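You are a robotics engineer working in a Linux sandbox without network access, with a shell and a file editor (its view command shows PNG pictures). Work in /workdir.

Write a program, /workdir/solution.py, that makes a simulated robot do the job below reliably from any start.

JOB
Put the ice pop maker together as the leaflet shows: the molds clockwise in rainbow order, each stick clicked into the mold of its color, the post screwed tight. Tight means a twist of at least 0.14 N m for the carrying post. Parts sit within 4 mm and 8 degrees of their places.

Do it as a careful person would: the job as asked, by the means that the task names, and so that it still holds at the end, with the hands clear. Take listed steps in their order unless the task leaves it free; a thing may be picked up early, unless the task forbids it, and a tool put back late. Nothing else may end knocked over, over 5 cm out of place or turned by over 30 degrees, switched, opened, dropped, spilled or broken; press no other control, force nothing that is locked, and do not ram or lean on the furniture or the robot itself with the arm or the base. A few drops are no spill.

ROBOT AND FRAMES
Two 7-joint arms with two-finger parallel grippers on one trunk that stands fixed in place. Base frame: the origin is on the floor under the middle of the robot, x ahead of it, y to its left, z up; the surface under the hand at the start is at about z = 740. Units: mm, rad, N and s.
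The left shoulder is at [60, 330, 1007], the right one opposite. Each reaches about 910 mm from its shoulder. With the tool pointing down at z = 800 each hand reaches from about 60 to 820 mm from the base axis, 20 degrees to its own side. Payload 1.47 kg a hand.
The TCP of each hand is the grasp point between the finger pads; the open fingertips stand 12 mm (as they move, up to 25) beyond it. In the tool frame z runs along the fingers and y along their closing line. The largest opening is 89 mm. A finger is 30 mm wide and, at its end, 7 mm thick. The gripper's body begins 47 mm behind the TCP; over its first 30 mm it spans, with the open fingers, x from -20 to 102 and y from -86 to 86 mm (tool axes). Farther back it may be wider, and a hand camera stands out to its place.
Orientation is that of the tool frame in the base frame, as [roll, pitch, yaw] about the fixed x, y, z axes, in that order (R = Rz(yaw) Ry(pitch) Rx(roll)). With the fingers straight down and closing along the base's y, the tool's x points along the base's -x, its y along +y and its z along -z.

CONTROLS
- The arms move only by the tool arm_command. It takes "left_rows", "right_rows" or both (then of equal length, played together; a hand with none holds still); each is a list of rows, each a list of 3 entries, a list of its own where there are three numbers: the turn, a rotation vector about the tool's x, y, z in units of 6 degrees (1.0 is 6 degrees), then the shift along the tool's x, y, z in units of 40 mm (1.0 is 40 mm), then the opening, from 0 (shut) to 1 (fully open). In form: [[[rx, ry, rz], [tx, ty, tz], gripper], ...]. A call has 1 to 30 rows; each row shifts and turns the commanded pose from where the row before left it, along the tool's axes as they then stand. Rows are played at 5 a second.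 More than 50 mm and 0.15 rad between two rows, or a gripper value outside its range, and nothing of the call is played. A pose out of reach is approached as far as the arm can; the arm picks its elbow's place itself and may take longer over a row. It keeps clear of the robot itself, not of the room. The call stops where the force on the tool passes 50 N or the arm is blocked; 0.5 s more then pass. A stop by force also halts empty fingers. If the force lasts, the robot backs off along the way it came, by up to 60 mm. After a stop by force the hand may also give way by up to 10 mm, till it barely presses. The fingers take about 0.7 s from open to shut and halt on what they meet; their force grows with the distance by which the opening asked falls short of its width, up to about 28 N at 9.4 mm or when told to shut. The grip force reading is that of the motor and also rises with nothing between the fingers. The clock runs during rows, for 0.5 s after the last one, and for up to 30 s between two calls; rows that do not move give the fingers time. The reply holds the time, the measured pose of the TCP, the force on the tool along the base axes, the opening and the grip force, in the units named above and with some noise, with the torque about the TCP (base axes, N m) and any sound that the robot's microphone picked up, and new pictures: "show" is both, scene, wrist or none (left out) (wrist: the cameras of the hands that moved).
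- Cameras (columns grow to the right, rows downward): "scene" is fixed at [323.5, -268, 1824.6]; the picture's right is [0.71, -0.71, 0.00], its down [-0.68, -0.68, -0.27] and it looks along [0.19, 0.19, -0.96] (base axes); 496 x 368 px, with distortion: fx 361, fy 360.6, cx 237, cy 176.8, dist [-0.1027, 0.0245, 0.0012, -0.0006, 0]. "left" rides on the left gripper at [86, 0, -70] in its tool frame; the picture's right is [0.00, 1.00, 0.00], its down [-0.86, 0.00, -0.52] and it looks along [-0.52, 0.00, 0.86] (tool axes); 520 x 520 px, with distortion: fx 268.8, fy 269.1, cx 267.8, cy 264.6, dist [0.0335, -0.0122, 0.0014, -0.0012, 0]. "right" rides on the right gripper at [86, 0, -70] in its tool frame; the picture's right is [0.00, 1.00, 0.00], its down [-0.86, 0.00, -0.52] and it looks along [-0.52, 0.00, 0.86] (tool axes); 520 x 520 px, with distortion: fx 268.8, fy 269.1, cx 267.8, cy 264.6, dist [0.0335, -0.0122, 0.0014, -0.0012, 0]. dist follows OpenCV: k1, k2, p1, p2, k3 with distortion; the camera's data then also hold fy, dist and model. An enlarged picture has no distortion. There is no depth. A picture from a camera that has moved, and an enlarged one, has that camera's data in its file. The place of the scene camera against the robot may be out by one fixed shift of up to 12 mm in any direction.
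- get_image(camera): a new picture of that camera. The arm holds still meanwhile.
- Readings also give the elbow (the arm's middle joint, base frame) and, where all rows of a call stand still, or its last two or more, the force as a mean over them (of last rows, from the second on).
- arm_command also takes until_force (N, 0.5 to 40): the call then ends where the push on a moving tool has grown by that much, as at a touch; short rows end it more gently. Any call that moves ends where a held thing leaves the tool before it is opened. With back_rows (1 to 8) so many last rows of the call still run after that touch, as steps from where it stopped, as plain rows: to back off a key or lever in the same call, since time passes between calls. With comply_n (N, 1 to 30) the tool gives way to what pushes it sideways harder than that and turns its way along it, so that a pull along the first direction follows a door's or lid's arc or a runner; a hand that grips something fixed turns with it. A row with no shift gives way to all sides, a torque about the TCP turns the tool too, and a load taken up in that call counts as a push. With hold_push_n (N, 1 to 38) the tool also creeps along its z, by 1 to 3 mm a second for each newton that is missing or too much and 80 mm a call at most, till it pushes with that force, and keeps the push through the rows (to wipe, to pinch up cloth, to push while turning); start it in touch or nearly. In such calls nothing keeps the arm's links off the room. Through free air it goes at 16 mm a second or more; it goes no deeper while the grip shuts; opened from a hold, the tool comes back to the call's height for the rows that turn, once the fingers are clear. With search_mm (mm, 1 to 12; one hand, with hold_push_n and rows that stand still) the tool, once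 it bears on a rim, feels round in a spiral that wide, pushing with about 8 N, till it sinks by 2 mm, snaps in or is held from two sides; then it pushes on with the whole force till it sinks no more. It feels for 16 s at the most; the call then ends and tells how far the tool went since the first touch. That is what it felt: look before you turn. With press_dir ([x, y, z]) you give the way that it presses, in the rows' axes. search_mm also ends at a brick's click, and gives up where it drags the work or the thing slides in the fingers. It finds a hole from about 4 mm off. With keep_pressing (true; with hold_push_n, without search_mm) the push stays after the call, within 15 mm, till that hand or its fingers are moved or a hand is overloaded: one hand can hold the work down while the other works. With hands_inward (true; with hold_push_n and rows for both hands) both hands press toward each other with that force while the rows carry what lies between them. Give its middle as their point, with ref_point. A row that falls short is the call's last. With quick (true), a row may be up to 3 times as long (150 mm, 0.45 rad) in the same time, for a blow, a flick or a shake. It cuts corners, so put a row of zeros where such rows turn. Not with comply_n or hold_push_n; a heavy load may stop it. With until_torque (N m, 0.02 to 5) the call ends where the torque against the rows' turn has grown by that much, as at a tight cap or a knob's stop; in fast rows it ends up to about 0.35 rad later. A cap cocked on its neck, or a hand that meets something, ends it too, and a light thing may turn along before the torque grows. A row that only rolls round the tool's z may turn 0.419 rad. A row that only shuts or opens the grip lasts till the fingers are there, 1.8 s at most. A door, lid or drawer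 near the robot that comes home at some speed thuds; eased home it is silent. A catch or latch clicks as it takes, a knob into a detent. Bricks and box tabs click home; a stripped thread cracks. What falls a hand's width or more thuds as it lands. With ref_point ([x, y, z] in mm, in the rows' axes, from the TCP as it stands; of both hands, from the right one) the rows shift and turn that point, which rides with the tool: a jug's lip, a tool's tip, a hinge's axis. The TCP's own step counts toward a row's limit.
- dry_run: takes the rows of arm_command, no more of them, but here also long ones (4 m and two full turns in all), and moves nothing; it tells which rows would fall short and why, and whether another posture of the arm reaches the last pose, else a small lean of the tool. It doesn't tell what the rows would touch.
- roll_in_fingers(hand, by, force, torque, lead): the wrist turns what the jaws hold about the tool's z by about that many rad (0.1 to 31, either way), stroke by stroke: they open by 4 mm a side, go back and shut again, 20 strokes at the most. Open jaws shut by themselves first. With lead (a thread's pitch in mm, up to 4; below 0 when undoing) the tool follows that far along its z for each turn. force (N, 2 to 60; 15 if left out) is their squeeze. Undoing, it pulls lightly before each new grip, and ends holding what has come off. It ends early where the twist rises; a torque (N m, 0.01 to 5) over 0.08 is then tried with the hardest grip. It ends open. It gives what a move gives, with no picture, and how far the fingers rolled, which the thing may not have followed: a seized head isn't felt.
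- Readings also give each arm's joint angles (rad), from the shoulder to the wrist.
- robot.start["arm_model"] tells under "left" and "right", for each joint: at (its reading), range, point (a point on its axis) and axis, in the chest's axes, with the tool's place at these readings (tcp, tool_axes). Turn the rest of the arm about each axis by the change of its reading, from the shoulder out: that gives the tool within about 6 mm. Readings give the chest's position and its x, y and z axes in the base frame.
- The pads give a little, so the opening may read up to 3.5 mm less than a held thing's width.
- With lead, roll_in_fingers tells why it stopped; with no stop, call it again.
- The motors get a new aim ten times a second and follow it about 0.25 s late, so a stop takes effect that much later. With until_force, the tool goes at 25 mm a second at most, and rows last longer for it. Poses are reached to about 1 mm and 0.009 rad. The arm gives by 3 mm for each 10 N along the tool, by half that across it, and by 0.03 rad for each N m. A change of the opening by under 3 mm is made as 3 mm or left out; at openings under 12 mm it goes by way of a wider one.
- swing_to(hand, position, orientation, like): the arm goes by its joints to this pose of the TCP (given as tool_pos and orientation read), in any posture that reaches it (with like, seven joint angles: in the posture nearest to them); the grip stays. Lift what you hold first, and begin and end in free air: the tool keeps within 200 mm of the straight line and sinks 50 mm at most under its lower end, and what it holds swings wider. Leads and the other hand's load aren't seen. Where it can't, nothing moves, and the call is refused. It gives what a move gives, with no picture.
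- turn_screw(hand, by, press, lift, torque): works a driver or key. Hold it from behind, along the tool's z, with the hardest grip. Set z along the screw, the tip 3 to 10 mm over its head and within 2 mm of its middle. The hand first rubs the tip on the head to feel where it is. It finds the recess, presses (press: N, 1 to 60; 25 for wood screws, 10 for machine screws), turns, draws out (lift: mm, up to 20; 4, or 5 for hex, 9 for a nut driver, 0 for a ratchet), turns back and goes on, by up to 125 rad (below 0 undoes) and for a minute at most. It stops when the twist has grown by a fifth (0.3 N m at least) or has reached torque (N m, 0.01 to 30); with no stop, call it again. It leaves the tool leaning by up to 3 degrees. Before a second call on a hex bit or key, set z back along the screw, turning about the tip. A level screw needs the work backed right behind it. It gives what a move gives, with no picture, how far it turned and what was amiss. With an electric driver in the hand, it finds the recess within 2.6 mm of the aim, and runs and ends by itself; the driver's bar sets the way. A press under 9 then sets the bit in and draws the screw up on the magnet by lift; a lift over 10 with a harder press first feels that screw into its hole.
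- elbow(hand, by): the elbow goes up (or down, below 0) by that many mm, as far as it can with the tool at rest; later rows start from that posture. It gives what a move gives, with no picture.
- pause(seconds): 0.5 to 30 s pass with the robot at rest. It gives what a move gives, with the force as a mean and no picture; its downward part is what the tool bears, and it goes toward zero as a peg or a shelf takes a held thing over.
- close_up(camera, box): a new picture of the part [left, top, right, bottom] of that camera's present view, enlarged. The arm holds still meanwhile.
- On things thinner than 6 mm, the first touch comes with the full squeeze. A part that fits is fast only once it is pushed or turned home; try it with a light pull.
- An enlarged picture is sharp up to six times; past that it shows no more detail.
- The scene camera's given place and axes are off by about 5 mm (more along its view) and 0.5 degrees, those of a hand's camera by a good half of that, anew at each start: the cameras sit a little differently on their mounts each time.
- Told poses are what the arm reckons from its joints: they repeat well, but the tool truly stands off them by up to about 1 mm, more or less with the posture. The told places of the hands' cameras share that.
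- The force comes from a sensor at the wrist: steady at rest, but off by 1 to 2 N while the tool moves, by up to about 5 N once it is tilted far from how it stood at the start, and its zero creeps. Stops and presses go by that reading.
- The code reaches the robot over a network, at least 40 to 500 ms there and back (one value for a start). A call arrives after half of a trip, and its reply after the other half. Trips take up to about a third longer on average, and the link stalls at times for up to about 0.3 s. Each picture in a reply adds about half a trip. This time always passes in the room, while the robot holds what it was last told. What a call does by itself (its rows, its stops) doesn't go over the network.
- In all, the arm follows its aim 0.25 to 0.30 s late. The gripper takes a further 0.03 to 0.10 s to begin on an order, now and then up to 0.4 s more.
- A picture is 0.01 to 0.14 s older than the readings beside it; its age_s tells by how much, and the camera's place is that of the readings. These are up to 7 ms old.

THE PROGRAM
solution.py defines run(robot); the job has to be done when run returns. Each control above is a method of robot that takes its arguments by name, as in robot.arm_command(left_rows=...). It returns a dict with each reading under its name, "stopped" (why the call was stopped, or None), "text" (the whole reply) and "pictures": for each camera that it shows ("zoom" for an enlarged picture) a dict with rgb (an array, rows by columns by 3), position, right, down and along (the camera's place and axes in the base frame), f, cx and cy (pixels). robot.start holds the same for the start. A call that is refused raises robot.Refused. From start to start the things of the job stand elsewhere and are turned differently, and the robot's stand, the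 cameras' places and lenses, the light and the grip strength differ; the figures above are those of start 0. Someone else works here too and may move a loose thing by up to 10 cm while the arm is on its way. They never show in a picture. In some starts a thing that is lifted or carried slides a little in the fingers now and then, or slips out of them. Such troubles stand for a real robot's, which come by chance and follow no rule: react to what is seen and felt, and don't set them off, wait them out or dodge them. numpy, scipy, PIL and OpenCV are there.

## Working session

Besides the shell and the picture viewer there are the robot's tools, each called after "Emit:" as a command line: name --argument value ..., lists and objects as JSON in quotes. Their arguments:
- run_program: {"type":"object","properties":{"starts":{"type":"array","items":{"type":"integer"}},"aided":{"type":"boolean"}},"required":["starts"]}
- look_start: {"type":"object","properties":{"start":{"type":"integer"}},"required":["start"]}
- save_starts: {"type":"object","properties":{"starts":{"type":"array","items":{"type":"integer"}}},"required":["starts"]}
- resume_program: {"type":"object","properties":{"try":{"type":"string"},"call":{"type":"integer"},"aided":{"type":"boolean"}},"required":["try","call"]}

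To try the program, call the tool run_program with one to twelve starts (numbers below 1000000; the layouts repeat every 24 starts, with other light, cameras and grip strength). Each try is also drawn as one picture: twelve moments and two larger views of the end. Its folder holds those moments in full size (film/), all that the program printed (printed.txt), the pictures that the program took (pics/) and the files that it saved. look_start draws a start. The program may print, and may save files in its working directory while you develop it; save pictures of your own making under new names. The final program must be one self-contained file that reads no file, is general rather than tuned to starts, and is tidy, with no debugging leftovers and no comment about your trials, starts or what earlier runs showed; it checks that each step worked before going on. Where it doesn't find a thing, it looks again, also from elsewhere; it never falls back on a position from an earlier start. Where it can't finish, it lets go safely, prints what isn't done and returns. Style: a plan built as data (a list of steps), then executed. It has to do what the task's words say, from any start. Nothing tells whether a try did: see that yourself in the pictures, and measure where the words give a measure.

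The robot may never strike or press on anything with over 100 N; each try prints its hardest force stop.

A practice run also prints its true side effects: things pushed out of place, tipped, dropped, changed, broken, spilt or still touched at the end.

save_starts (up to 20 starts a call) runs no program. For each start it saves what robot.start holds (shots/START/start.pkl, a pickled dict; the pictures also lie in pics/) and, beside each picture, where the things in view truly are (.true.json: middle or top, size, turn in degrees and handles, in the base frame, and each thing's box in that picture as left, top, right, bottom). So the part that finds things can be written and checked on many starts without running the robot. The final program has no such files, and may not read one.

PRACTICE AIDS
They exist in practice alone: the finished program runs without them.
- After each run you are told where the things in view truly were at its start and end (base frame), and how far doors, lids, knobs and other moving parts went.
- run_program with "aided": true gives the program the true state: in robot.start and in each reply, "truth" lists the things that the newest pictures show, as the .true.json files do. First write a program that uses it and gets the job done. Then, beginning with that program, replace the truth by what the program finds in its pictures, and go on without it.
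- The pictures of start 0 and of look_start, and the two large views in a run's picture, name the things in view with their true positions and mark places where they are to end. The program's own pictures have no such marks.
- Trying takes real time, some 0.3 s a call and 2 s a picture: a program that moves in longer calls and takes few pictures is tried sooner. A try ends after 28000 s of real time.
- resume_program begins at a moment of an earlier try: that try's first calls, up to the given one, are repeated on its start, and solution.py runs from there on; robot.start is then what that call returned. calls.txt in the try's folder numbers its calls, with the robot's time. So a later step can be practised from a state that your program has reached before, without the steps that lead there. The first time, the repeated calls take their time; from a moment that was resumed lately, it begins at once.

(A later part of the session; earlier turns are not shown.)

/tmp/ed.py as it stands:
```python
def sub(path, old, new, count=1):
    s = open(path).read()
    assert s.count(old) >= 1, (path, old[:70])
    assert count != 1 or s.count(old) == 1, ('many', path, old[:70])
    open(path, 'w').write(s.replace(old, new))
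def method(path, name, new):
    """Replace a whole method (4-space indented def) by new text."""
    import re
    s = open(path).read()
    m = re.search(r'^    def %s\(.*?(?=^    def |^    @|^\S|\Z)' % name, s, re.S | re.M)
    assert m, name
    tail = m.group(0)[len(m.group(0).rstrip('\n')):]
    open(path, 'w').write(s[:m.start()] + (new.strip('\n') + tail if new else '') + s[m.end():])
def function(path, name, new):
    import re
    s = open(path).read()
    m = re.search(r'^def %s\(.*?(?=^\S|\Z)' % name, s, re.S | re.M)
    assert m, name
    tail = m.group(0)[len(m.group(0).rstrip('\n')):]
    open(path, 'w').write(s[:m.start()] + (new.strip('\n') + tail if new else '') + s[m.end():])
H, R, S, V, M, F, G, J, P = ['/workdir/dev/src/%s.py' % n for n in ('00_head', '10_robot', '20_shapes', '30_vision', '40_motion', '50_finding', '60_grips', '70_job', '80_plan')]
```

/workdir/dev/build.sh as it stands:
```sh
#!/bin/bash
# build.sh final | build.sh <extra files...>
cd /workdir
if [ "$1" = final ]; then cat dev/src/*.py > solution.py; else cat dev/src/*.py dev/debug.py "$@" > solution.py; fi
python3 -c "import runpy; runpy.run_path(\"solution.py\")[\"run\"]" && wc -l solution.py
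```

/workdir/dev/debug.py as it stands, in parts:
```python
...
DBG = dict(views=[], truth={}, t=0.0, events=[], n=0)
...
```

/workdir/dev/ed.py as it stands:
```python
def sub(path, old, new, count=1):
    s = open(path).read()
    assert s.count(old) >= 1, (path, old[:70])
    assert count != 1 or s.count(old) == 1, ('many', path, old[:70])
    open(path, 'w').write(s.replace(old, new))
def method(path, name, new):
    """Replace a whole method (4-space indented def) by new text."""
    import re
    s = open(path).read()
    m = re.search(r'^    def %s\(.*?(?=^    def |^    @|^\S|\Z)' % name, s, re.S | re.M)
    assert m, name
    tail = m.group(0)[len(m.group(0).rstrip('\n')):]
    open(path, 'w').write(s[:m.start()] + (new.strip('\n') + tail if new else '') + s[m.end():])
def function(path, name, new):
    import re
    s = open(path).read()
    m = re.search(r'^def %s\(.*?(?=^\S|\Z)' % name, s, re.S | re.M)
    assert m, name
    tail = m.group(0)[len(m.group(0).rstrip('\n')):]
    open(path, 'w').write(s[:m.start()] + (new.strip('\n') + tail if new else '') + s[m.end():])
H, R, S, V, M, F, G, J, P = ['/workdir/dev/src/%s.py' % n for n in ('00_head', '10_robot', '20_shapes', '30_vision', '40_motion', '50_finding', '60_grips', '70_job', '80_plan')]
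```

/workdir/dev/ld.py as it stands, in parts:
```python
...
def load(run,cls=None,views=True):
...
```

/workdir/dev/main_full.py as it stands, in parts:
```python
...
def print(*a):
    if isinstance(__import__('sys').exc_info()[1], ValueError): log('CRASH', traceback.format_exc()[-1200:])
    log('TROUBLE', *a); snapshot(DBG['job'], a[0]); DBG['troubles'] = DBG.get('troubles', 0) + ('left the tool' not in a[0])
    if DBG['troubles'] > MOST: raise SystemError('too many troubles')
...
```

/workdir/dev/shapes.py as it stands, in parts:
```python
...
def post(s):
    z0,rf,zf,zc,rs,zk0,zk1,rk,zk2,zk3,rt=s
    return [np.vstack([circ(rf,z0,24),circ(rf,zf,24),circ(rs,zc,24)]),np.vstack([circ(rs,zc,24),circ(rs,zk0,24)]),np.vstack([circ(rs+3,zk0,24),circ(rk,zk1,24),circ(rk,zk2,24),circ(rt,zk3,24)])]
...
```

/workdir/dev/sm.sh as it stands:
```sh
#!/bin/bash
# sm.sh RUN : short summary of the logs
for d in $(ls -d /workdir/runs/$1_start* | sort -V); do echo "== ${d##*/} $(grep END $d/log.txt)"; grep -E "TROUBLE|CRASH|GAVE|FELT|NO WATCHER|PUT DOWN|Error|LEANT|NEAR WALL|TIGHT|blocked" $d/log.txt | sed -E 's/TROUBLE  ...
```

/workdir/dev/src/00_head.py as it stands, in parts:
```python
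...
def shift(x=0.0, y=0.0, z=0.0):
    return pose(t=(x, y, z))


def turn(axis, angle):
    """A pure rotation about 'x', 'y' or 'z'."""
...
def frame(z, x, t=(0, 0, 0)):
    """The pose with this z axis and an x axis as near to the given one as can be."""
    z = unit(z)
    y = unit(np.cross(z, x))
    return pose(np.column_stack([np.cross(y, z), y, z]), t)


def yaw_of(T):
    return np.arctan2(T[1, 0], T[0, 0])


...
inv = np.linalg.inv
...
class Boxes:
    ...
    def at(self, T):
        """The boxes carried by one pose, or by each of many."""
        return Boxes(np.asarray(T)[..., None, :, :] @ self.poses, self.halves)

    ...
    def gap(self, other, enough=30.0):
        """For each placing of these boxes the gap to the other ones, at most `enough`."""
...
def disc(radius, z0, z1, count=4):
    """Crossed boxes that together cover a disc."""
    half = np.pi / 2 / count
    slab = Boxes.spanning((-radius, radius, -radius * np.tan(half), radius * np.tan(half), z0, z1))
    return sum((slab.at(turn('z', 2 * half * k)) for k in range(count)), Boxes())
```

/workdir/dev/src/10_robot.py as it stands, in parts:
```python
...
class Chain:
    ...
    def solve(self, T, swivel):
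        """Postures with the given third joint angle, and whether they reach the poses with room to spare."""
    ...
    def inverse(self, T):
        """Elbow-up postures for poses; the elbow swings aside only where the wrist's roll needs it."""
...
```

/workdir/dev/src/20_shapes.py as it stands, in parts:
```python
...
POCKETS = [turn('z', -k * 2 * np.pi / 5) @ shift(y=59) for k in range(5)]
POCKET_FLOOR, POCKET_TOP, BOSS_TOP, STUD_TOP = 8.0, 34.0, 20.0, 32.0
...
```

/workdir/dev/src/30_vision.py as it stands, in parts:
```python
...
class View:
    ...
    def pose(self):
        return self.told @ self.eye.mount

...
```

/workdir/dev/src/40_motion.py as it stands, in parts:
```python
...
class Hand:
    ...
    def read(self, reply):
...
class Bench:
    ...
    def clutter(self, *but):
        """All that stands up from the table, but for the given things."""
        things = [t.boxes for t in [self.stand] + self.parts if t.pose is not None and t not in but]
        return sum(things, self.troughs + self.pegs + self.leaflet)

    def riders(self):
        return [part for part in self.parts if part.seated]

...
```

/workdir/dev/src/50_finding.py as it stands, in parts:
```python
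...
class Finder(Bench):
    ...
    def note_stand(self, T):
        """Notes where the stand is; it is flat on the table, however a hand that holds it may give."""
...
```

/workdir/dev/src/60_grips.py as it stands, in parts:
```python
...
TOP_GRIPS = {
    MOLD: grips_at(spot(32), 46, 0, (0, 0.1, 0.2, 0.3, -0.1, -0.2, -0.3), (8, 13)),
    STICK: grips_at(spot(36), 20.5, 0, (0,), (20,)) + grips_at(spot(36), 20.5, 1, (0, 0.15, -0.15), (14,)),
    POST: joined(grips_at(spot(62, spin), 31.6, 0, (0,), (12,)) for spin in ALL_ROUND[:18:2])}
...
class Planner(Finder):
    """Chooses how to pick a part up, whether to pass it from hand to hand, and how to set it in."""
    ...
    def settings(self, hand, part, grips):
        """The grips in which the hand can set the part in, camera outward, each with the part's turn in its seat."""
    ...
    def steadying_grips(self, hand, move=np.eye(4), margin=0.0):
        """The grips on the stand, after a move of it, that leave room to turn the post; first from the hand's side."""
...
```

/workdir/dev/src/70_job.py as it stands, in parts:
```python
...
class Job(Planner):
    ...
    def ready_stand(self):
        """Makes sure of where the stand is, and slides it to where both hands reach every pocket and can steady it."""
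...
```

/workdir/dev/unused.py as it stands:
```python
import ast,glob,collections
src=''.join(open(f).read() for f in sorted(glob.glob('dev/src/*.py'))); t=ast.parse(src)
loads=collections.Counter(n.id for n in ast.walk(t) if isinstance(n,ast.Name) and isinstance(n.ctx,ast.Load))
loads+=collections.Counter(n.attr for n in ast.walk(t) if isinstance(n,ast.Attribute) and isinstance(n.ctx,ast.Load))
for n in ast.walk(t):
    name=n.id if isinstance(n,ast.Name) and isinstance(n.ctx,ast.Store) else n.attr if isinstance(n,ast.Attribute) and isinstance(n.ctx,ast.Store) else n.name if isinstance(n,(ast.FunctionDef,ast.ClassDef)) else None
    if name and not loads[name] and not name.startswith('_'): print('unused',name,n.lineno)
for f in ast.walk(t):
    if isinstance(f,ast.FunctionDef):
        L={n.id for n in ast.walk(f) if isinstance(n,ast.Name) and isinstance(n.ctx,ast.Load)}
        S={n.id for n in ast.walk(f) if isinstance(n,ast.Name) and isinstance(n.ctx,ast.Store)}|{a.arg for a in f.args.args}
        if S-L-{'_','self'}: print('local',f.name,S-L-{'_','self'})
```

View /workdir/v/x.png

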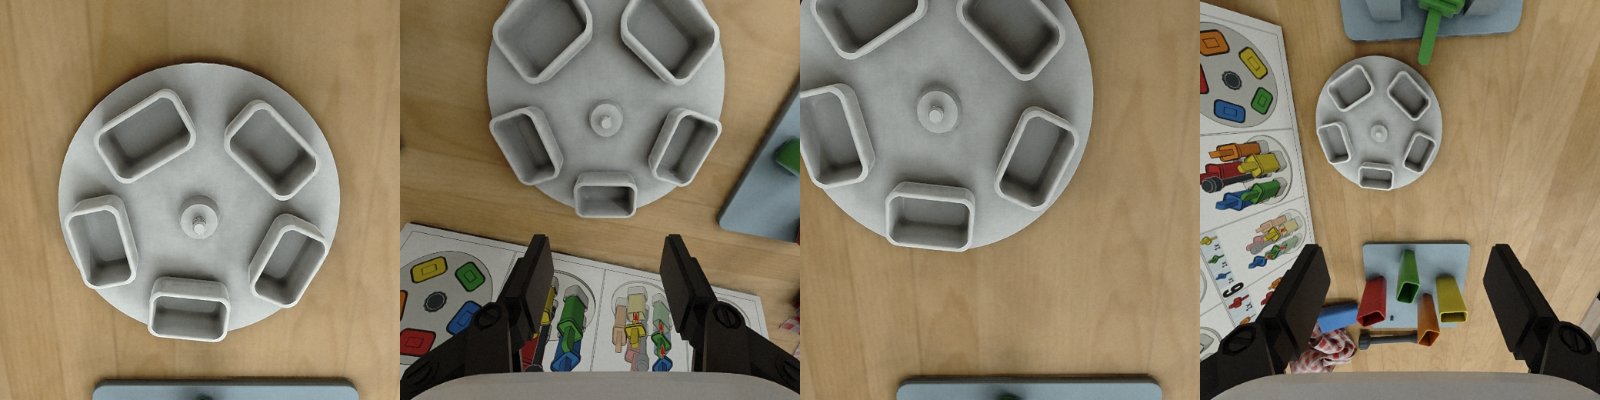

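```bash
cd /workdir; cp -r dev/src dev/bak/src034; python3 - <<'E'
exec(open('dev/ed.py').read())
method(G,'stand_moves','''
    def awkwardness(self, places):
        """For poses of the stand, how many pockets a hand cannot serve, or only with its wrist rolled to the end."""
        work = np.array([pocket @ frame((0, -0.1, -1), (0, 1, 0), (0, 0, z)) for pocket in POCKETS for z in (95, 200)])
        postures = [hand.chain.solve((places[:, None] @ work).reshape(-1, 4, 4), 0.0) for hand in self.hands]
        return sum((~ok | (np.abs(q[:, 6]) > 2.85)).reshape(len(places), -1).sum(1) for q, ok in postures) / 2

    def stand_moves(self):
        """The free moves of the stand over the table, and no move at all; first those that suit both hands best."""
        here = self.stand.pose
        grid = itertools.product(range(430, 680, 20), range(-120, 121, 15))
        shifts = np.array([np.eye(4)] + [shift(x - here[0, 3], y) for x, y in grid])
        things = self.clutter(self.stand, *self.riders())
        body = disc(87, 0, POCKET_TOP, 6).at(here)
        gaps = [body.at(np.eye(4) + share * (shifts - np.eye(4))).gap(things + self.plates + self.cloth, 10)
                for share in np.linspace(0, 1, 9)]
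        shifts = shifts[np.min(gaps, axis=0) > min(gaps[0][0] - 0.5, 4)]
        lengths = np.linalg.norm(shifts[:, :3, 3], axis=1)
        near_edge = np.maximum(485 - (shifts @ here)[:, 0, 3], 0) / 20
        crowded = (60 - body.at(shifts).gap(things, 60)) / 30
        moves = []
        for yaw in (0, 0.25, -0.25, 0.5, -0.5):
            places = shifts @ here @ turn('z', yaw)
            effort = abs(yaw) + lengths / 150 + np.where(lengths > 0, 1.5, 1.2 * (yaw != 0))
            moves += zip(4 * self.awkwardness(places) + near_edge + crowded + effort, places @ inv(here))
        return [move for _, move in sorted(moves, key=lambda option: option[0])[:60]]
''')
E
ls runs | grep -E "^03[0-4]" | tr '\n' ' '; cat dev/ev7.py | head -40; grep -n "shift(x - here" dev/src/*.py
```

```text
030_start29 030_start32 030_start34 030_start38 031_start35 031_start50 031_start54 031_start57 031_start60 031_start63 032_start48 032_start49 032_start51 032_start52 032_start55 032_start61 032_start64 032_start65 033_start1000 033_start1001 033_start1002 033_start1003 033_start1004 033_start1005 033_start1006 033_start1007 034_start1003 exec(open('dev/ld.py').read())
import re
rows=[]
for p in sorted(sum((glob.glob(f'runs/{r}_*/log.txt') for r in sys.argv[1:]),[])):
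    r=p.split('/')[1]; d=pickle.load(open(p.replace('log.txt','data.pkl'),'rb')); L=open(p).read().split('\n')
    for k,l in enumerate(L):
        if 'mold at' in l and 'lowered' in ''.join(L[k+1:k+4]):
            ids=eval(re.search(r'grip \w+ (\[.*?\])',L[k-1]).group(1)); v=d['views'][ids[-1]]; th=d['views'][ids[0]]
            name=min([n for n in th['things'] if 'stick' in n and th['things'][n] is not None],key=lambda n:np.linalg.norm(th['things'][n][:3,3]-th['tool'][:3,3]))
            Mo=th['things'][name.replace('stick','mold')]; c=placed(inv(Mo),v['pic']['position'])
            num=lambda s:np.array([float(x) for x in re.search(r'err \[(.*?)\]',s).group(1).split()])
            try: e=(num(L[k-1])-num(l))@Mo[:3,:3]
            except Exception: e=np.full(3,np.nan)
            low=float(re.search(r'lowered (\S+)',''.join(L[k+1:k+4])).group(1))
            rows.append((abs(np.degrees(np.arctan2(c[0],c[1]))) if len(ids)>1 else -1,np.degrees(np.arctan2(c[2]-90,np.hypot(*c[:2]))),float(re.search(r'score +(\S+)',L[k-1]).group(1)),*e,low,r,name[:3]))
A=np.array([x[:7] for x in rows],float)
for lo,hi in ((-2,0),(0,70),(70,110),(110,150),(150,181)):
    s=A[(A[:,0]>=lo)&(A[:,0]<hi)]
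    if len(s): print('azimuth',lo,hi,'n',len(s),'elev %.0f score %.2f'%(s[:,1].mean(),s[:,2].mean()),'mean',np.nanmean(s[:,3:6],0),'sd',np.nanstd(s[:,3:6],0),'max',np.nanmax(np.abs(s[:,3:6]),0),'lowered %.1f sd %.1f'%(s[:,6].mean(),s[:,6].std()))
for x in rows:
    if x[6]>3.4 or np.abs(x[3:5]).max()>1.9: print(np.array(x[:7],float),x[7:])
dev/src/60_grips.py:259:        shifts = np.array([np.eye(4)] + [shift(x - here[0, 3], y) for x, y in grid])
```

```bash
cd /workdir; cat > dev/moves.py <<'E'
import os
exec(open('dev/ld.py').read())
class Moved(Exception): pass
def chosen(b):
    b.locate_stand=lambda h:None; b.park=lambda h:None
    def take(h,t,g): raise Moved
    b.take=take; orig=b.slide_stand
    def slide(h,t,g,m): b.move=m; return orig(h,t,g,m)
    b.slide_stand=slide; b.stand_in_doubt=True
    try: b.ready_stand(); return np.eye(4)
    except Moved: return b.move
seen=set()
for p in sorted(sum((glob.glob(f'runs/{r}_*/data.pkl') for r in sys.argv[1:]),[]),reverse=True):
    r=p.split('/')[1]; n=int(r.split('start')[1])%24
    if n in seen: continue
    seen.add(n); b=load(r)
    v=next(v for v in b.d['views'] if all(T is not None for T in v['things'].values()))
    for k,T in v['things'].items(): b.by[k].pose=T
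    for h in b.hands: h.joints=h.chain.inverse(h.rest)[0][0]; h.pose=h.rest
    t=time.process_time(); m=chosen(b); t=time.process_time()-t
    before=b.stand.pose; b.note_stand(m@before)
    steady=[len(b.steadying_grips(h)) for h in b.hands]
    for q in b.parts: q.pose=None
    b.post.seated=True; b.note_stand(b.stand.pose)
    bad=[(h.name[0],q.name) for h in b.hands for q in b.molds+b.sticks if len(b.settings(h,q,TOP_GRIPS[q.shape]))<(10 if q in b.molds else 2)]
    print(n,r,before[:2,3],'->',b.stand.pose[:2,3],'yaw %.2f'%yaw_of(m),'awk',b.awkwardness(b.stand.pose[None]),'steady',steady,'cpu %.1f'%t,bad,flush=True)
E
python3 dev/moves.py 028 029 030 031 032 034
```

```text
19 034_start1003 [659.  107.1] -> [490.  107.1] yaw 0.25 awk [0.] steady [6, 2] cpu 1.7 []
17 032_start65 [ 660.3 -113.5] -> [510.  -83.5] yaw -0.50 awk [0.] steady [6, 6] cpu 2.4 []
16 032_start64 [519.3  91.9] -> [490.   91.9] yaw 0.25 awk [0.] steady [6, 2] cpu 1.2 []
13 032_start61 [634.6 -86.8] -> [530.  -41.8] yaw 0.00 awk [0.] steady [2, 8] cpu 1.0 []
7 032_start55 [509.    1.5] -> [509.    1.5] yaw -0.50 awk [0.] steady [8, 8] cpu 1.8 []
4 032_start52 [ 647.6 -116.6] -> [ 470.  -116.6] yaw 0.50 awk [0.] steady [8, 8] cpu 3.0 []
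3 032_start51 [505.4   6. ] -> [490. -24.] yaw 0.00 awk [0.] steady [6, 4] cpu 1.0 []
1 032_start49 [574.  -73.7] -> [510.  -28.7] yaw -0.00 awk [0.] steady [4, 4] cpu 2.2 []
0 032_start48 [556.7 -66.4] -> [510.  -81.4] yaw -0.00 awk [0.] steady [2, 6] cpu 1.4 []
15 031_start63 [651.1  62.7] -> [510.   77.7] yaw -0.25 awk [0.] steady [8, 8] cpu 1.4 []
12 031_start60 [584.6  44.7] -> [530.   44.7] yaw -0.00 awk [0.] steady [6, 8] cpu 1.1 []
9 031_start57 [ 635.9 -100.9] -> [ 490.  -100.9] yaw -0.00 awk [0.] steady [6, 8] cpu 1.0 []
6 031_start54 [527.  -35.7] -> [527.  -35.7] yaw 0.50 awk [0.] steady [8, 4] cpu 1.5 []
2 031_start50 [612.3 -41.8] -> [610.  -26.8] yaw -0.25 awk [3.] steady [6, 6] cpu 7.6 [('l', 'red mold'), ('l', 'orange mold'), ('r', 'blue mold')]
11 031_start35 [537.6  52.4] -> [510.   52.4] yaw -0.25 awk [0.] steady [4, 6] cpu 1.4 []
14 030_start38 [684.7 -29.2] -> [550.  -14.2] yaw -0.00 awk [0.] steady [4, 8] cpu 1.1 []
10 030_start34 [645.3  10.3] -> [550.   25.3] yaw 0.25 awk [0.] steady [6, 6] cpu 0.9 []
8 030_start32 [635.1  -8.6] -> [530.  -38.6] yaw -0.50 awk [0.] steady [6, 8] cpu 2.0 []
5 030_start29 [651.9  63. ] -> [490. 108.] yaw 0.00 awk [0.] steady [4, 8] cpu 1.5 []
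```

```bash
cd /workdir; grep -E "slid|pick|TROUBLE|pass" runs/031_start50/log.txt | cut -c1-140; cat > dev/t9.py <<'E'
exec(open('dev/ld.py').read())
b=load('031_start50')
v=next(v for v in b.d['views'] if all(T is not None for T in v['things'].values()))
for k,T in v['things'].items(): b.by[k].pose=T; print(k,T[:3,3],end='; ')
print()
for h in b.hands: h.joints=h.chain.inverse(h.rest)[0][0]; h.pose=h.rest
for m in b.stand_moves()[:60:3]: print((m@b.stand.pose)[:2,3],'%.2f'%yaw_of(m),b.awkwardness((m@b.stand.pose)[None]),[len(b.steadying_grips(h,m,4)) for h in b.hands])
E
python3 dev/t9.py
```

```text
[ 162 #61] slid left stand w50 play7 cost0.2 z27 lean0 [  60.  -144.6    0. ] [ 0.   0.  28.8]
[ 162 #61] pick post left w14 play7 cost3.5 z23 lean80 tilt 10
[ 176 #69] pass left w32 play6 cost0.9 z60 lean0 [589.   25.5 840.6]
[ 213 #90] TROUBLE screw the post tight: the stand is not where it was
[ 246 #110] slid left stand w50 play7 cost0.2 z27 lean0 [13.9 83.7  0. ] [ 0.   0.  -0.2]
[ 409 #157] pick red mold left w46 play7 cost0.1 z30 lean10 tilt 10
[ 429 #170] TROUBLE put the red mold in its pocket: the stand is not where it was
[ 472 #196] pick orange mold left w46 play7 cost0.0 z30 lean5 tilt 5
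[ 521 #223] pick yellow mold left w43 play7 cost1.0 z-8 lean90 tilt 2
[ 536 #230] pass left w46 play6 cost1.6 z34 lean0 [578.6 138.1 862.3]
[ 594 #264] pick green mold left w46 play7 cost0.0 z30 lean5 tilt 5
[ 646 #291] pick blue mold left w43 play7 cost1.0 z-8 lean90 tilt 2
[ 660 #298] pass left w46 play6 cost1.6 z34 lean0 [578.6 138.1 862.3]
[ 715 #333] pick red stick right w14 play7 cost0.1 z-23 lean90 tilt 12
[ 730 #340] pass right w20 play6 cost0.0 z26 lean0 [505.  128.2 869.1]
[ 790 #382] pick orange stick right w12 play7 cost9.2 z6 lean90 tilt 5
[ 807 #389] pass right w14 play7 cost1.1 z-31 lean150 [506.3 123.8 858.2]
[ 840 #406] pass left w20 play6 cost0.0 z26 lean0 [505.6  -2.6 939.4]
[ 899 #445] pick yellow stick right w14 play7 cost2.7 z-22 lean80 tilt 10
[ 914 #452] pass right w20 play6 cost0.0 z26 lean0 [505.  130.9 865.1]
[ 976 #494] pick green stick right w20 play7 cost0.4 z36 lean90 tilt 0
[ 989 #501] pass right w14 play7 cost0.0 z-21 lean180 [572.  134.6 875.9]
[1017 #518] pass left w20 play6 cost0.0 z26 lean0 [505.7   2.3 999.6]
[1081 #558] pick blue stick right w14 play7 cost4.0 z-23 lean90 tilt 0
[1094 #565] pass right w20 play6 cost0.0 z26 lean0 [505.  131.  866.2]
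stand [612.3 -41.8 740. ]; post [712.1 230.2 761.9]; red mold [601.7 175.8 789. ]; orange mold [479.9  22.2 780. ]; yellow mold [618.5 383.3 752.3]; green mold [635.3 232.  789. ]; blue mold [486.3 203.7 752.3]; red stick [ 508.7 -380.5  759.6]; orange stick [ 635.1 -266.3  765.6]; yellow stick [ 505.5 -288.4  756.6]; green stick [ 701.9 -166.6  756.6]; blue stick [ 763.8 -341.6  756.6]; 
[ 470.  -101.8] 0.25 [0.] [0, 0]
[550.  -71.8] 0.25 [0.5] [0, 0]
[ 430.  -116.8] -0.50 [0.] [0, 4]
[570.  -71.8] 0.50 [1.] [0, 0]
[570.  -56.8] 0.50 [1.] [0, 0]
[550.  -71.8] -0.50 [1.] [2, 0]
[590.  -41.8] 0.25 [1.5] [0, 0]
[590.  -56.8] -0.50 [1.5] [0, 0]
[590.  -71.8] -0.50 [1.5] [0, 0]
[612.3 -41.8] 0.50 [2.] [0, 4]
[610.  -41.8] 0.50 [2.] [0, 4]
[590.  -26.8] -0.25 [2.] [4, 0]
[610.  -56.8] 0.50 [2.] [0, 2]
[ 470.  -101.8] -0.25 [2.] [0, 0]
[590.  -26.8] 0.25 [2.5] [0, 0]
[610.  -26.8] -0.25 [3.] [4, 2]
[590.  -26.8] -0.00 [3.] [2, 0]
[550.  -71.8] -0.00 [3.] [0, 0]
[550.  -71.8] -0.25 [3.] [4, 0]
[610.  -41.8] 0.25 [3.5] [0, 0]
```

Emit:
look_start --start 50

```text
time: 0.0
left_tool_pos: [428.2, 173.9, 1017.2]
left_orientation: [-3.141, -0.002, -3.142]
left_force: [0.0, 0.0, 0.0]
left_wrist_torque: [0.0, 0.0, 0.0]
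left_finger_gap: 88.9
left_finger_force: 0.1
left_joint angles: [0.682, -0.269, -0.253, 2.166, -0.07, 1.237, -2.679]
left_elbow: [46.0, 358.1, 1302.9]
right_tool_pos: [419.5, -195.6, 1076.0]
right_orientation: [3.141, 0.002, -3.142]
right_force: [0.0, 0.0, 0.0]
right_wrist_torque: [0.0, 0.0, 0.0]
right_finger_gap: 88.9
right_finger_force: 0.1
right_joint angles: [1.415, -0.525, -0.81, 2.039, -0.374, 1.489, -2.431]
right_elbow: [80.0, -450.0, 1279.1]
chest position: [-0.0, -0.0, 1006.9]
chest axes: [[1.0, 0.0004, 0.0], [-0.0004, 1.0, 0.0], [0.0, 0.0, 1.0]]
pictures: runs/035_start50/pics/000_scene.png, runs/035_start50/pics/000_right.png, runs/035_start50/pics/000_left.png
```

```bash
cd /workdir; python3 - <<'E'
exec(open('dev/ed.py').read())
method(G,'awkwardness','''
    def awkwardness(self, places):
        """For poses of the stand: how many of the pockets that are still to be served a hand cannot reach, or only
        with its wrist rolled to the end. The next one counts thrice."""
        pockets = [POCKETS[k % 5] for k, part in enumerate(self.molds + self.sticks) if not part.done][:5] or POCKETS
        work = np.array([[pocket @ frame((0, -0.1, -1), (0, 1, 0), (0, 0, z)) for z in (95, 200)] for pocket in pockets])
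        tools = places[:, None, None] @ work
        postures = (hand.chain.solve(tools.reshape(-1, 4, 4), 0.0) for hand in self.hands)
        missed = sum((~ok | (np.abs(q[:, 6]) > 2.85)).reshape(tools.shape[:3]).mean(2) for q, ok in postures)
        return missed.sum(1) + 2 * missed[:, 0]
''')
sub(G,"        work = np.array([[pocket @ frame((0, -0.1, -1), (0, 1, 0), (0, 0, z)) for z in (95, 200)] for pocket in pockets])\n        tools = places[:, None, None] @ work\n",
"        work = np.array([frame((0, -0.1, -1), (0, 1, 0), (0, 0, z)) for z in (95, 200)])\n        tools = places[:, None, None] @ np.array(pockets)[:, None] @ work\n")
E
awk 'length>120' dev/src/*.py; python3 dev/moves.py 028 029 030 031 032 034 | cut -c1-170; ls runs/*/data.pkl | sed -E 's/.*start([0-9]+).*/\1/' | awk '{print $1%24}' | sort -nu | tr '\n' ' '
```

```text
19 034_start1003 [659.  107.1] -> [490.  107.1] yaw 0.25 awk [0.] steady [6, 2] cpu 1.6 []
17 032_start65 [ 660.3 -113.5] -> [510.  -83.5] yaw -0.50 awk [0.] steady [6, 6] cpu 2.3 []
16 032_start64 [519.3  91.9] -> [490.   91.9] yaw 0.25 awk [0.] steady [6, 2] cpu 1.2 []
13 032_start61 [634.6 -86.8] -> [530.  -41.8] yaw 0.00 awk [0.] steady [2, 8] cpu 0.9 []
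7 032_start55 [509.    1.5] -> [509.    1.5] yaw -0.50 awk [0.] steady [8, 8] cpu 1.7 []
4 032_start52 [ 647.6 -116.6] -> [ 470.  -116.6] yaw 0.50 awk [0.] steady [8, 8] cpu 3.1 []
3 032_start51 [505.4   6. ] -> [490. -24.] yaw 0.00 awk [0.] steady [6, 4] cpu 1.1 []
1 032_start49 [574.  -73.7] -> [510.  -28.7] yaw -0.00 awk [0.] steady [4, 4] cpu 2.2 []
0 032_start48 [556.7 -66.4] -> [510.  -81.4] yaw -0.00 awk [0.] steady [2, 6] cpu 1.6 []
15 031_start63 [651.1  62.7] -> [510.   77.7] yaw -0.25 awk [0.] steady [8, 8] cpu 1.6 []
12 031_start60 [584.6  44.7] -> [530.   44.7] yaw -0.00 awk [0.] steady [6, 8] cpu 1.0 []
9 031_start57 [ 635.9 -100.9] -> [ 490.  -100.9] yaw -0.00 awk [0.] steady [6, 8] cpu 1.0 []
6 031_start54 [527.  -35.7] -> [527.  -35.7] yaw 0.50 awk [0.] steady [8, 4] cpu 1.5 []
2 031_start50 [612.3 -41.8] -> [610.  -26.8] yaw -0.25 awk [5.] steady [6, 6] cpu 9.3 [('l', 'red mold'), ('l', 'orange mold'), ('r', 'blue mold')]
11 031_start35 [537.6  52.4] -> [510.   52.4] yaw -0.25 awk [0.] steady [4, 6] cpu 1.6 []
14 030_start38 [684.7 -29.2] -> [550.  -14.2] yaw -0.00 awk [0.] steady [4, 8] cpu 1.2 []
10 030_start34 [645.3  10.3] -> [550.   25.3] yaw 0.25 awk [0.] steady [6, 6] cpu 0.9 []
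8 030_start32 [635.1  -8.6] -> [530.  -38.6] yaw -0.50 awk [0.] steady [6, 8] cpu 2.1 []
5 030_start29 [651.9  63. ] -> [490. 108.] yaw 0.00 awk [0.] steady [4, 8] cpu 1.5 []
0 1 2 3 4 5 6 7 8 9 10 11 12 13 14 15 16 17 18 19 20 21 22 23 
```

```bash
cd /workdir; cat > dev/inj_dead.py <<'E'
_moves = Planner.stand_moves
def stand_moves(self):
    if DBG.get('once'): return _moves(self)
    DBG['once'] = True
    true = self.awkwardness
    def bad(places):
        work = np.array(POCKETS) @ frame((0, 0, -1), (0, 1, 0), (0, 0, 120))
        q, ok = self.left.chain.solve((places[:, None] @ work).reshape(-1, 4, 4), 0.0)
        dead = (np.abs(q[:, 6]) > 3.1).reshape(len(places), 5).any(1)
        return 0.3 * true(places) + 5 * ~dead
    self.awkwardness = bad
    r = _moves(self)
    del self.awkwardness
    return r
Planner.stand_moves = stand_moves
E
dev/build.sh dev/main_full.py dev/inj_dead.py; python3 dev/moves.py 020 021 022 023 024 025 026 027 2>&1 | grep -E "^(18|20|21|22|23) |Error" | cut -c1-170
```

```text
2102 solution.py
23 025_start23 [696.2 -42.6] -> [530.  -27.6] yaw -0.50 awk [0.] steady [2, 8] cpu 2.5 []
22 024_start22 [584.5  34.1] -> [530.   49.1] yaw -0.00 awk [0.] steady [2, 8] cpu 1.3 []
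20 024_start20 [565.9  68.6] -> [530.   53.6] yaw -0.00 awk [0.] steady [2, 4] cpu 1.0 []
```

Emit:
run_program --starts '[43,39,40,28]' --aided true

```text
start 43: the program ran to its end; ended at 1104 s after 581 calls; force stops 0; side effects: none; picture: runs/036_start43/film.png
truly, at the start (base frame, mm): ice pop stand middle [658.0, 106.0, 757.0], turned 66.0 degrees; red mold middle [716.0, 328.0, 789.0], turned 27.0 degrees; orange mold middle [617.0, 382.0, 789.0], turned -112.0 degrees; yellow mold middle [579.0, 325.0, 789.0], turned -175.0 degrees; green mold middle [655.0, 268.0, 789.0], turned -107.0 degrees; blue mold middle [797.0, 419.0, 760.0], turned 98.0 degrees; red stick middle [522.0, -214.0, 765.0], turned -135.0 degrees; orange stick middle [641.0, -185.0, 765.0], turned -15.0 degrees; yellow stick middle [506.0, -142.0, 757.0], turned -102.0 degrees; green stick middle [626.0, -80.0, 765.0], turned -14.0 degrees; blue stick middle [732.0, -247.0, 766.0], turned 169.0 degrees; carrying post middle [693.0, 512.0, 754.0], turned 89.0 degrees; stick board middle [633.0, -181.0, 774.0], turned -87.0 degrees; mold board middle [638.0, 357.0, 750.0], turned -90.0 degrees
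truly, at the end (base frame, mm): ice pop stand middle [490.0, 136.0, 757.0], turned 79.0 degrees; red mold middle [542.0, 161.0, 788.0], turned -65.0 degrees; orange mold middle [530.0, 92.0, 788.0], turned 43.0 degrees; yellow mold middle [461.0, 85.0, 788.0], turned 151.0 degrees; green mold middle [431.0, 147.0, 788.0], turned 78.0 degrees; blue mold middle [481.0, 195.0, 788.0], turned -173.0 degrees; red stick middle [542.0, 161.0, 823.0], turned 116.0 degrees; orange stick middle [530.0, 92.0, 823.0], turned 43.0 degrees; yellow stick middle [461.0, 85.0, 823.0], turned -30.0 degrees; green stick middle [431.0, 147.0, 823.0], turned -102.0 degrees; blue stick middle [481.0, 195.0, 823.0], turned -173.0 degrees; carrying post middle [490.0, 136.0, 834.0], turned -83.0 degrees

start 39: the program ran to its end; ended at 1138 s after 584 calls; force stops 0; side effects: none; picture: runs/036_start39/film.png
truly, at the start (base frame, mm): ice pop stand middle [651.0, 62.0, 757.0], turned 177.0 degrees; red mold middle [684.0, 358.0, 789.0], turned 152.0 degrees; orange mold middle [475.0, 424.0, 752.0], turned 89.0 degrees; yellow mold middle [794.0, 341.0, 753.0], turned 123.0 degrees; green mold middle [643.0, 486.0, 752.0], turned 17.0 degrees; blue mold middle [602.0, 233.0, 789.0], turned 144.0 degrees; red stick middle [504.0, -270.0, 757.0], turned 7.0 degrees; orange stick middle [765.0, -268.0, 761.0], turned -31.0 degrees; yellow stick middle [588.0, -203.0, 803.0], turned -90.0 degrees; green stick middle [551.0, -112.0, 765.0], turned -31.0 degrees; blue stick middle [639.0, -266.0, 765.0], turned -28.0 degrees; carrying post middle [745.0, 248.0, 759.0], turned 109.0 degrees; stick board middle [638.0, -203.0, 774.0], turned -90.0 degrees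; mold board middle [638.0, 307.0, 750.0], turned -90.0 degrees
truly, at the end (base frame, mm): ice pop stand middle [449.0, 108.0, 757.0], turned -155.0 degrees; red mold middle [507.0, 114.0, 788.0], turned 97.0 degrees; orange mold middle [474.0, 55.0, 788.0], turned -155.0 degrees; yellow mold middle [405.0, 68.0, 788.0], turned -47.0 degrees; green mold middle [398.0, 136.0, 788.0], turned 60.0 degrees; blue mold middle [461.0, 165.0, 788.0], turned -10.0 degrees; red stick middle [507.0, 114.0, 823.0], turned 98.0 degrees; orange stick middle [474.0, 55.0, 823.0], turned 24.0 degrees; yellow stick middle [405.0, 68.0, 823.0], turned 132.0 degrees; green stick middle [398.0, 136.0, 823.0], turned -121.0 degrees; blue stick middle [461.0, 165.0, 823.0], turned 169.0 degrees; carrying post middle [449.0, 108.0, 834.0], turned -128.0 degrees

start 40: the program ran to its end; ended at 1189 s after 541 calls; force stops 0; side effects: none; picture: runs/036_start40/film.png
truly, at the start (base frame, mm): ice pop stand middle [519.0, 91.0, 757.0], turned 83.0 degrees; red mold middle [657.0, 415.0, 789.0], turned -16.0 degrees; orange mold middle [588.0, 462.0, 789.0], turned -24.0 degrees; yellow mold middle [501.0, 358.0, 789.0], turned -170.0 degrees; green mold middle [686.0, 264.0, 789.0], turned -102.0 degrees; blue mold middle [647.0, 350.0, 789.0], turned 137.0 degrees; red stick middle [440.0, -105.0, 757.0], turned 166.0 degrees; orange stick middle [688.0, -112.0, 765.0], turned -32.0 degrees; yellow stick middle [461.0, -207.0, 757.0], turned 98.0 degrees; green stick middle [586.0, -242.0, 765.0], turned -153.0 degrees; blue stick middle [582.0, -142.0, 765.0], turned 14.0 degrees; carrying post middle [701.0, 466.0, 754.0], turned -76.0 degrees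; stick board middle [588.0, -153.0, 774.0], turned -90.0 degrees
truly, at the end (base frame, mm): ice pop stand middle [492.0, 92.0, 757.0], turned 41.0 degrees; red mold middle [548.0, 78.0, 788.0], turned 77.0 degrees; orange mold middle [495.0, 34.0, 788.0], turned 5.0 degrees; yellow mold middle [436.0, 70.0, 788.0], turned -67.0 degrees; green mold middle [452.0, 137.0, 788.0], turned 41.0 degrees; blue mold middle [523.0, 142.0, 788.0], turned -32.0 degrees; red stick middle [548.0, 78.0, 823.0], turned 77.0 degrees; orange stick middle [495.0, 34.0, 823.0], turned 4.0 degrees; yellow stick middle [436.0, 70.0, 823.0], turned -68.0 degrees; green stick middle [452.0, 137.0, 823.0], turned -140.0 degrees; blue stick middle [523.0, 142.0, 823.0], turned 148.0 degrees; carrying post middle [492.0, 92.0, 834.0], turned 169.0 degrees; mold board middle [588.0, 357.0, 750.0], turned -90.0 degrees

start 28: the program ran to its end; ended at 1117 s after 524 calls; force stops 0; side effects: none; picture: runs/036_start28/film.png
truly, at the start (base frame, mm): ice pop stand middle [648.0, -117.0, 757.0], turned -9.0 degrees; red mold middle [631.0, 131.0, 789.0], turned -100.0 degrees; orange mold middle [639.0, 223.0, 789.0], turned 169.0 degrees; yellow mold middle [556.0, 219.0, 789.0], turned -99.0 degrees; green mold middle [542.0, 56.0, 789.0], turned 128.0 degrees; blue mold middle [569.0, 124.0, 789.0], turned -69.0 degrees; red stick middle [517.0, -445.0, 760.0], turned -51.0 degrees; orange stick middle [728.0, -326.0, 765.0], turned -23.0 degrees; yellow stick middle [580.0, -370.0, 803.0], turned -86.0 degrees; green stick middle [576.0, -302.0, 803.0], turned -86.0 degrees; blue stick middle [729.0, -426.0, 766.0], turned 18.0 degrees; carrying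 post middle [706.0, 203.0, 759.0], turned 22.0 degrees; stick board middle [630.0, -367.0, 774.0], turned -86.0 degrees; mold board middle [611.0, 150.0, 750.0], turned -101.0 degrees
truly, at the end (base frame, mm): ice pop stand middle [472.0, -116.0, 757.0], turned 19.0 degrees; red mold middle [518.0, -79.0, 788.0], turned -53.0 degrees; orange mold middle [520.0, -148.0, 788.0], turned 55.0 degrees; yellow mold middle [455.0, -172.0, 788.0], turned 164.0 degrees; green mold middle [412.0, -118.0, 788.0], turned -88.0 degrees; blue mold middle [451.0, -60.0, 788.0], turned -161.0 degrees; red stick middle [518.0, -79.0, 823.0], turned 126.0 degrees; orange stick middle [520.0, -148.0, 823.0], turned 54.0 degrees; yellow stick middle [455.0, -172.0, 823.0], turned 163.0 degrees; green stick middle [412.0, -118.0, 823.0], turned 91.0 degrees; blue stick middle [451.0, -60.0, 823.0], turned -160.0 degrees; carrying post middle [472.0, -116.0, 834.0], turned -82.0 degrees; stick board middle [630.0, -367.0, 774.0], turned -86.0 degrees
```

```bash
cd /workdir; dev/sm.sh 036 170; grep -E "slid (left|right)" runs/036_*/log.txt | cut -c6-150
```

```text
== 036_start28 [1117 #524] END 11 cpu 149 MB 299
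[ 226 #91] post: the stand is not where it was
[ 567 #230] NO WATCHER
== 036_start39 [1138 #584] END 11 cpu 147 MB 303
== 036_start40 [1189 #541] END 11 cpu 144 MB 306
[ 472 #173] NO WATCHER
[ 973 #429] green stick: the green stick has slid in the fingers
== 036_start43 [1104 #581] END 11 cpu 145 MB 303
[ 428 #173] NO WATCHER
[ 862 #444] green stick: the green stick slipped out of the right hand
[1080 #562] FELT -0.1 [-0.1 -0.2  3.1] [-10.7  -0.9   4.4] [-0.9 -0.2  0.1] time: 1080.1
036_start28/log.txt:[ 169 #62] slid left stand w50 play7 cost0.2 z27 lean0 [ -22.  -155.9    0. ] [ 0.   0.  28.7]
036_start28/log.txt:[ 262 #111] slid left stand w50 play7 cost0.2 z27 lean0 [-81.5 -55.8   0. ] [ 0.   0.  -0.1]
036_start39/log.txt:[ 158 #63] slid left stand w50 play7 cost0.2 z27 lean0 [  31.4 -202.6    0. ] [ 0.   0.  28.4]
036_start40/log.txt:[ 158 #60] slid left stand w50 play7 cost0.2 z27 lean0 [-29.6 -85.1   0. ] [  0.    0.  -28.7]
036_start40/log.txt:[1010 #446] slid right post w32 play7 cost0.0 z60 lean0 [-13.3  62.6   0. ] [  0.    0.  -14.5]
036_start43/log.txt:[ 144 #60] slid left stand w50 play7 cost0.2 z27 lean0 [ -68.3 -177.7    0. ] [ 0.   0.  -0.4]
036_start43/log.txt:[ 896 #466] slid left post w32 play7 cost0.0 z60 lean0 [ 4.3 18.3  0. ] [ 0.  0. 14.]
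```

```bash
cd /workdir; grep -n "" runs/036_start43/log.txt | sed -n '/#44[0-9]\]/,$p' | cut -c1-200 | grep -v "stand True" | head -60
```

```text
117:[ 862 #444] stopped arm_command stopped in row 5 (right hand): the held thing left the tool; the commanded pose is now the measured one
118:[ 862 #444] TROUBLE click the green stick into its mold: the green stick slipped out of the right hand
119:[ 872 #450] located green stick err [-0.3 -1.2 -0.7] tilt 106/106 ['131:0.78', '132:0.83']
122:[ 896 #466] slid left post w32 play7 cost0.0 z60 lean0 [ 4.3 18.3  0. ] [ 0.  0. 14.]
123:[ 896 #466] pick green stick right w14 play7 cost0.2 z-22 lean120 tilt 14
124:[ 912 #474] pass right w20 play6 cost0.0 z26 lean0 [ 504.1 -132.   872.3]
125:[ 923 #480] grip right [139, 140] gap 14.0 score  0.76 moved [ 0.1  1.2 -0.3] [ 0.7  0.1 -0.3] err [-0.3  0.6  0.4] tilt 61/61
126:[ 934 #488] grip left [141, 142] gap 18.7 score  0.55 moved [ 0.3 -0.9 -0.2] [ 0.6 -0.1  0.1] err [ 0.1 -0.  -0.6] tilt 62/61
128:[ 951 #496] grip left [144, 145] gap 18.7 score  0.66 moved [-0.2  0.2  2.9] [-0.2  0.2  1.6] err [-0.7 -1.2  0.7] tilt 0/1
129:[ 951 #496] mold at [-0.5  0.7 -0.1] [-0.  -0.   0.1] err [ 0.  -0.8 -0.1] tilt 0/0
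130:[ 959 #499] stopped arm_command stopped in row 9 (left hand): touch
131:[ 959 #499] lowered 2.1 [-0.7 -1.4  1.3]
132:[ 963 #503] heard: snap [-5.3  0.8 22.9]
134:[ 968 #509] seat green stick True [146, 147] 0.73 [ 0.  -0.1 -0.3] [-0.4  0.1 -1.6] err [-0.3 -0.4 -0.5] tilt 0/0
135:[ 978 #514] located blue stick err [-0.2 -0.3 -0.4] tilt 90/90 ['148:0.77', '149:0.85']
136:[ 978 #514] pick blue stick right w12 play7 cost6.0 z6 lean90 tilt 0
137:[ 994 #521] pass right w14 play7 cost0.9 z-31 lean150 [ 505.7 -128.4  857.3]
138:[1007 #527] grip right [152, 153] gap 8.3 score  0.62 moved [ 1.4 -1.2  0.5] [-1.7 -8.2  0.1] err [ 0.4 -2.7  1.8] tilt 148/137
139:[1018 #535] grip left [154, 155] gap 14.0 score  0.62 moved [-2.6  0.4  0.9] [ 0.7 -3.5 -2.4] err [ 0.  -2.9  0.7] tilt 147/137
140:[1022 #537] pass left w20 play6 cost0.0 z26 lean0 [504.3  -3.3 995.9]
141:[1032 #542] grip left [156, 157] gap 14.0 score  0.64 moved [-1.2 -1.6 -1.4] [-11.4   2.1   2.5] err [-0.4  0.7 -0.4] tilt 86/89
142:[1045 #550] grip right [158, 159] gap 19.1 score  0.70 moved [-0.7 -0.8  0.4] [-0.9  1.1  0.7] err [0.4 0.6 0.2] tilt 87/89
144:[1058 #558] grip right [161, 162] gap 19.1 score  0.63 moved [ 0.2  2.6 -1.2] [ 1.8  0.4 -0.1] err [ 0.4 -2.7 -2. ] tilt 2/2
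145:[1058 #558] mold at [ 0.4  1.2 -0. ] [-0.   0.   0.3] err [-0.6 -0.2 -0. ] tilt 0/0
146:[1066 #561] stopped arm_command stopped in row 8 (right hand): touch
147:[1066 #561] lowered 4.4 [-0.1  0.2  0.8]
148:[1080 #562] stopped arm_command stopped in row 3 (right hand): it sank and bears again, or is held from two sides; the commanded pose is now the measured one
149:[1080 #562] FELT -0.1 [-0.1 -0.2  3.1] [-10.7  -0.9   4.4] [-0.9 -0.2  0.1] time: 1080.1
150:[1085 #567] heard: snap [-1.4 -1.2 18.2]
152:[1092 #574] seat blue stick True [163, 164] 0.84 [-1.   0.6  0.3] [-0.6 -0.2  0.1] err [ 1.1 -1.1 -0.5] tilt 0/0
155:[1102 #580] seat post True [165, 166] 0.59 [0.1 0.6 0.3] [-0.1 -0.2  0. ] err [-1.1 -0.6  0. ] tilt 0/0
156:[1102 #580] seat red stick True [165, 166] 0.77 [-0.7 -0.4  1.2] [0.8 0.5 0.8] err [ 0.4 -0.7 -0.5] tilt 0/0
157:[1102 #580] seat orange stick True [165, 166] 0.75 [-0.4  0.4  1.4] [-0.3  1.  -0.1] err [-0.9  0.2 -0.5] tilt 0/0
158:[1102 #580] seat yellow stick True [165, 166] 0.56 [-0.1 -0.4  0.4] [0.4 0.4 0.3] err [-0.8 -1.1 -0.5] tilt 0/0
159:[1102 #580] seat green stick True [165, 166] 0.65 [-0.2 -0.2  0.3] [ 0.5  0.1 -0.9] err [-0.  -0.2 -0.5] tilt 0/0
160:[1102 #580] seat blue stick True [165, 166] 0.77 [-0.1  0.2  0.6] [-0.3 -0.5  1.3] err [ 0.7 -1.  -0.5] tilt 0/0
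161:[1104 #581] END 11 cpu 145 MB 303
```

```bash
cd /workdir; dev/build.sh final; python3 dev/unused.py; awk 'length>120' solution.py; grep -n -i -E "truth|debug|DBG|open\(" solution.py; cp solution.py dev/bak/final037.py; rm -rf dev/bak/src037; cp -r dev/src dev/bak/src037
```

```text
1960 solution.py
unused run 1946
```

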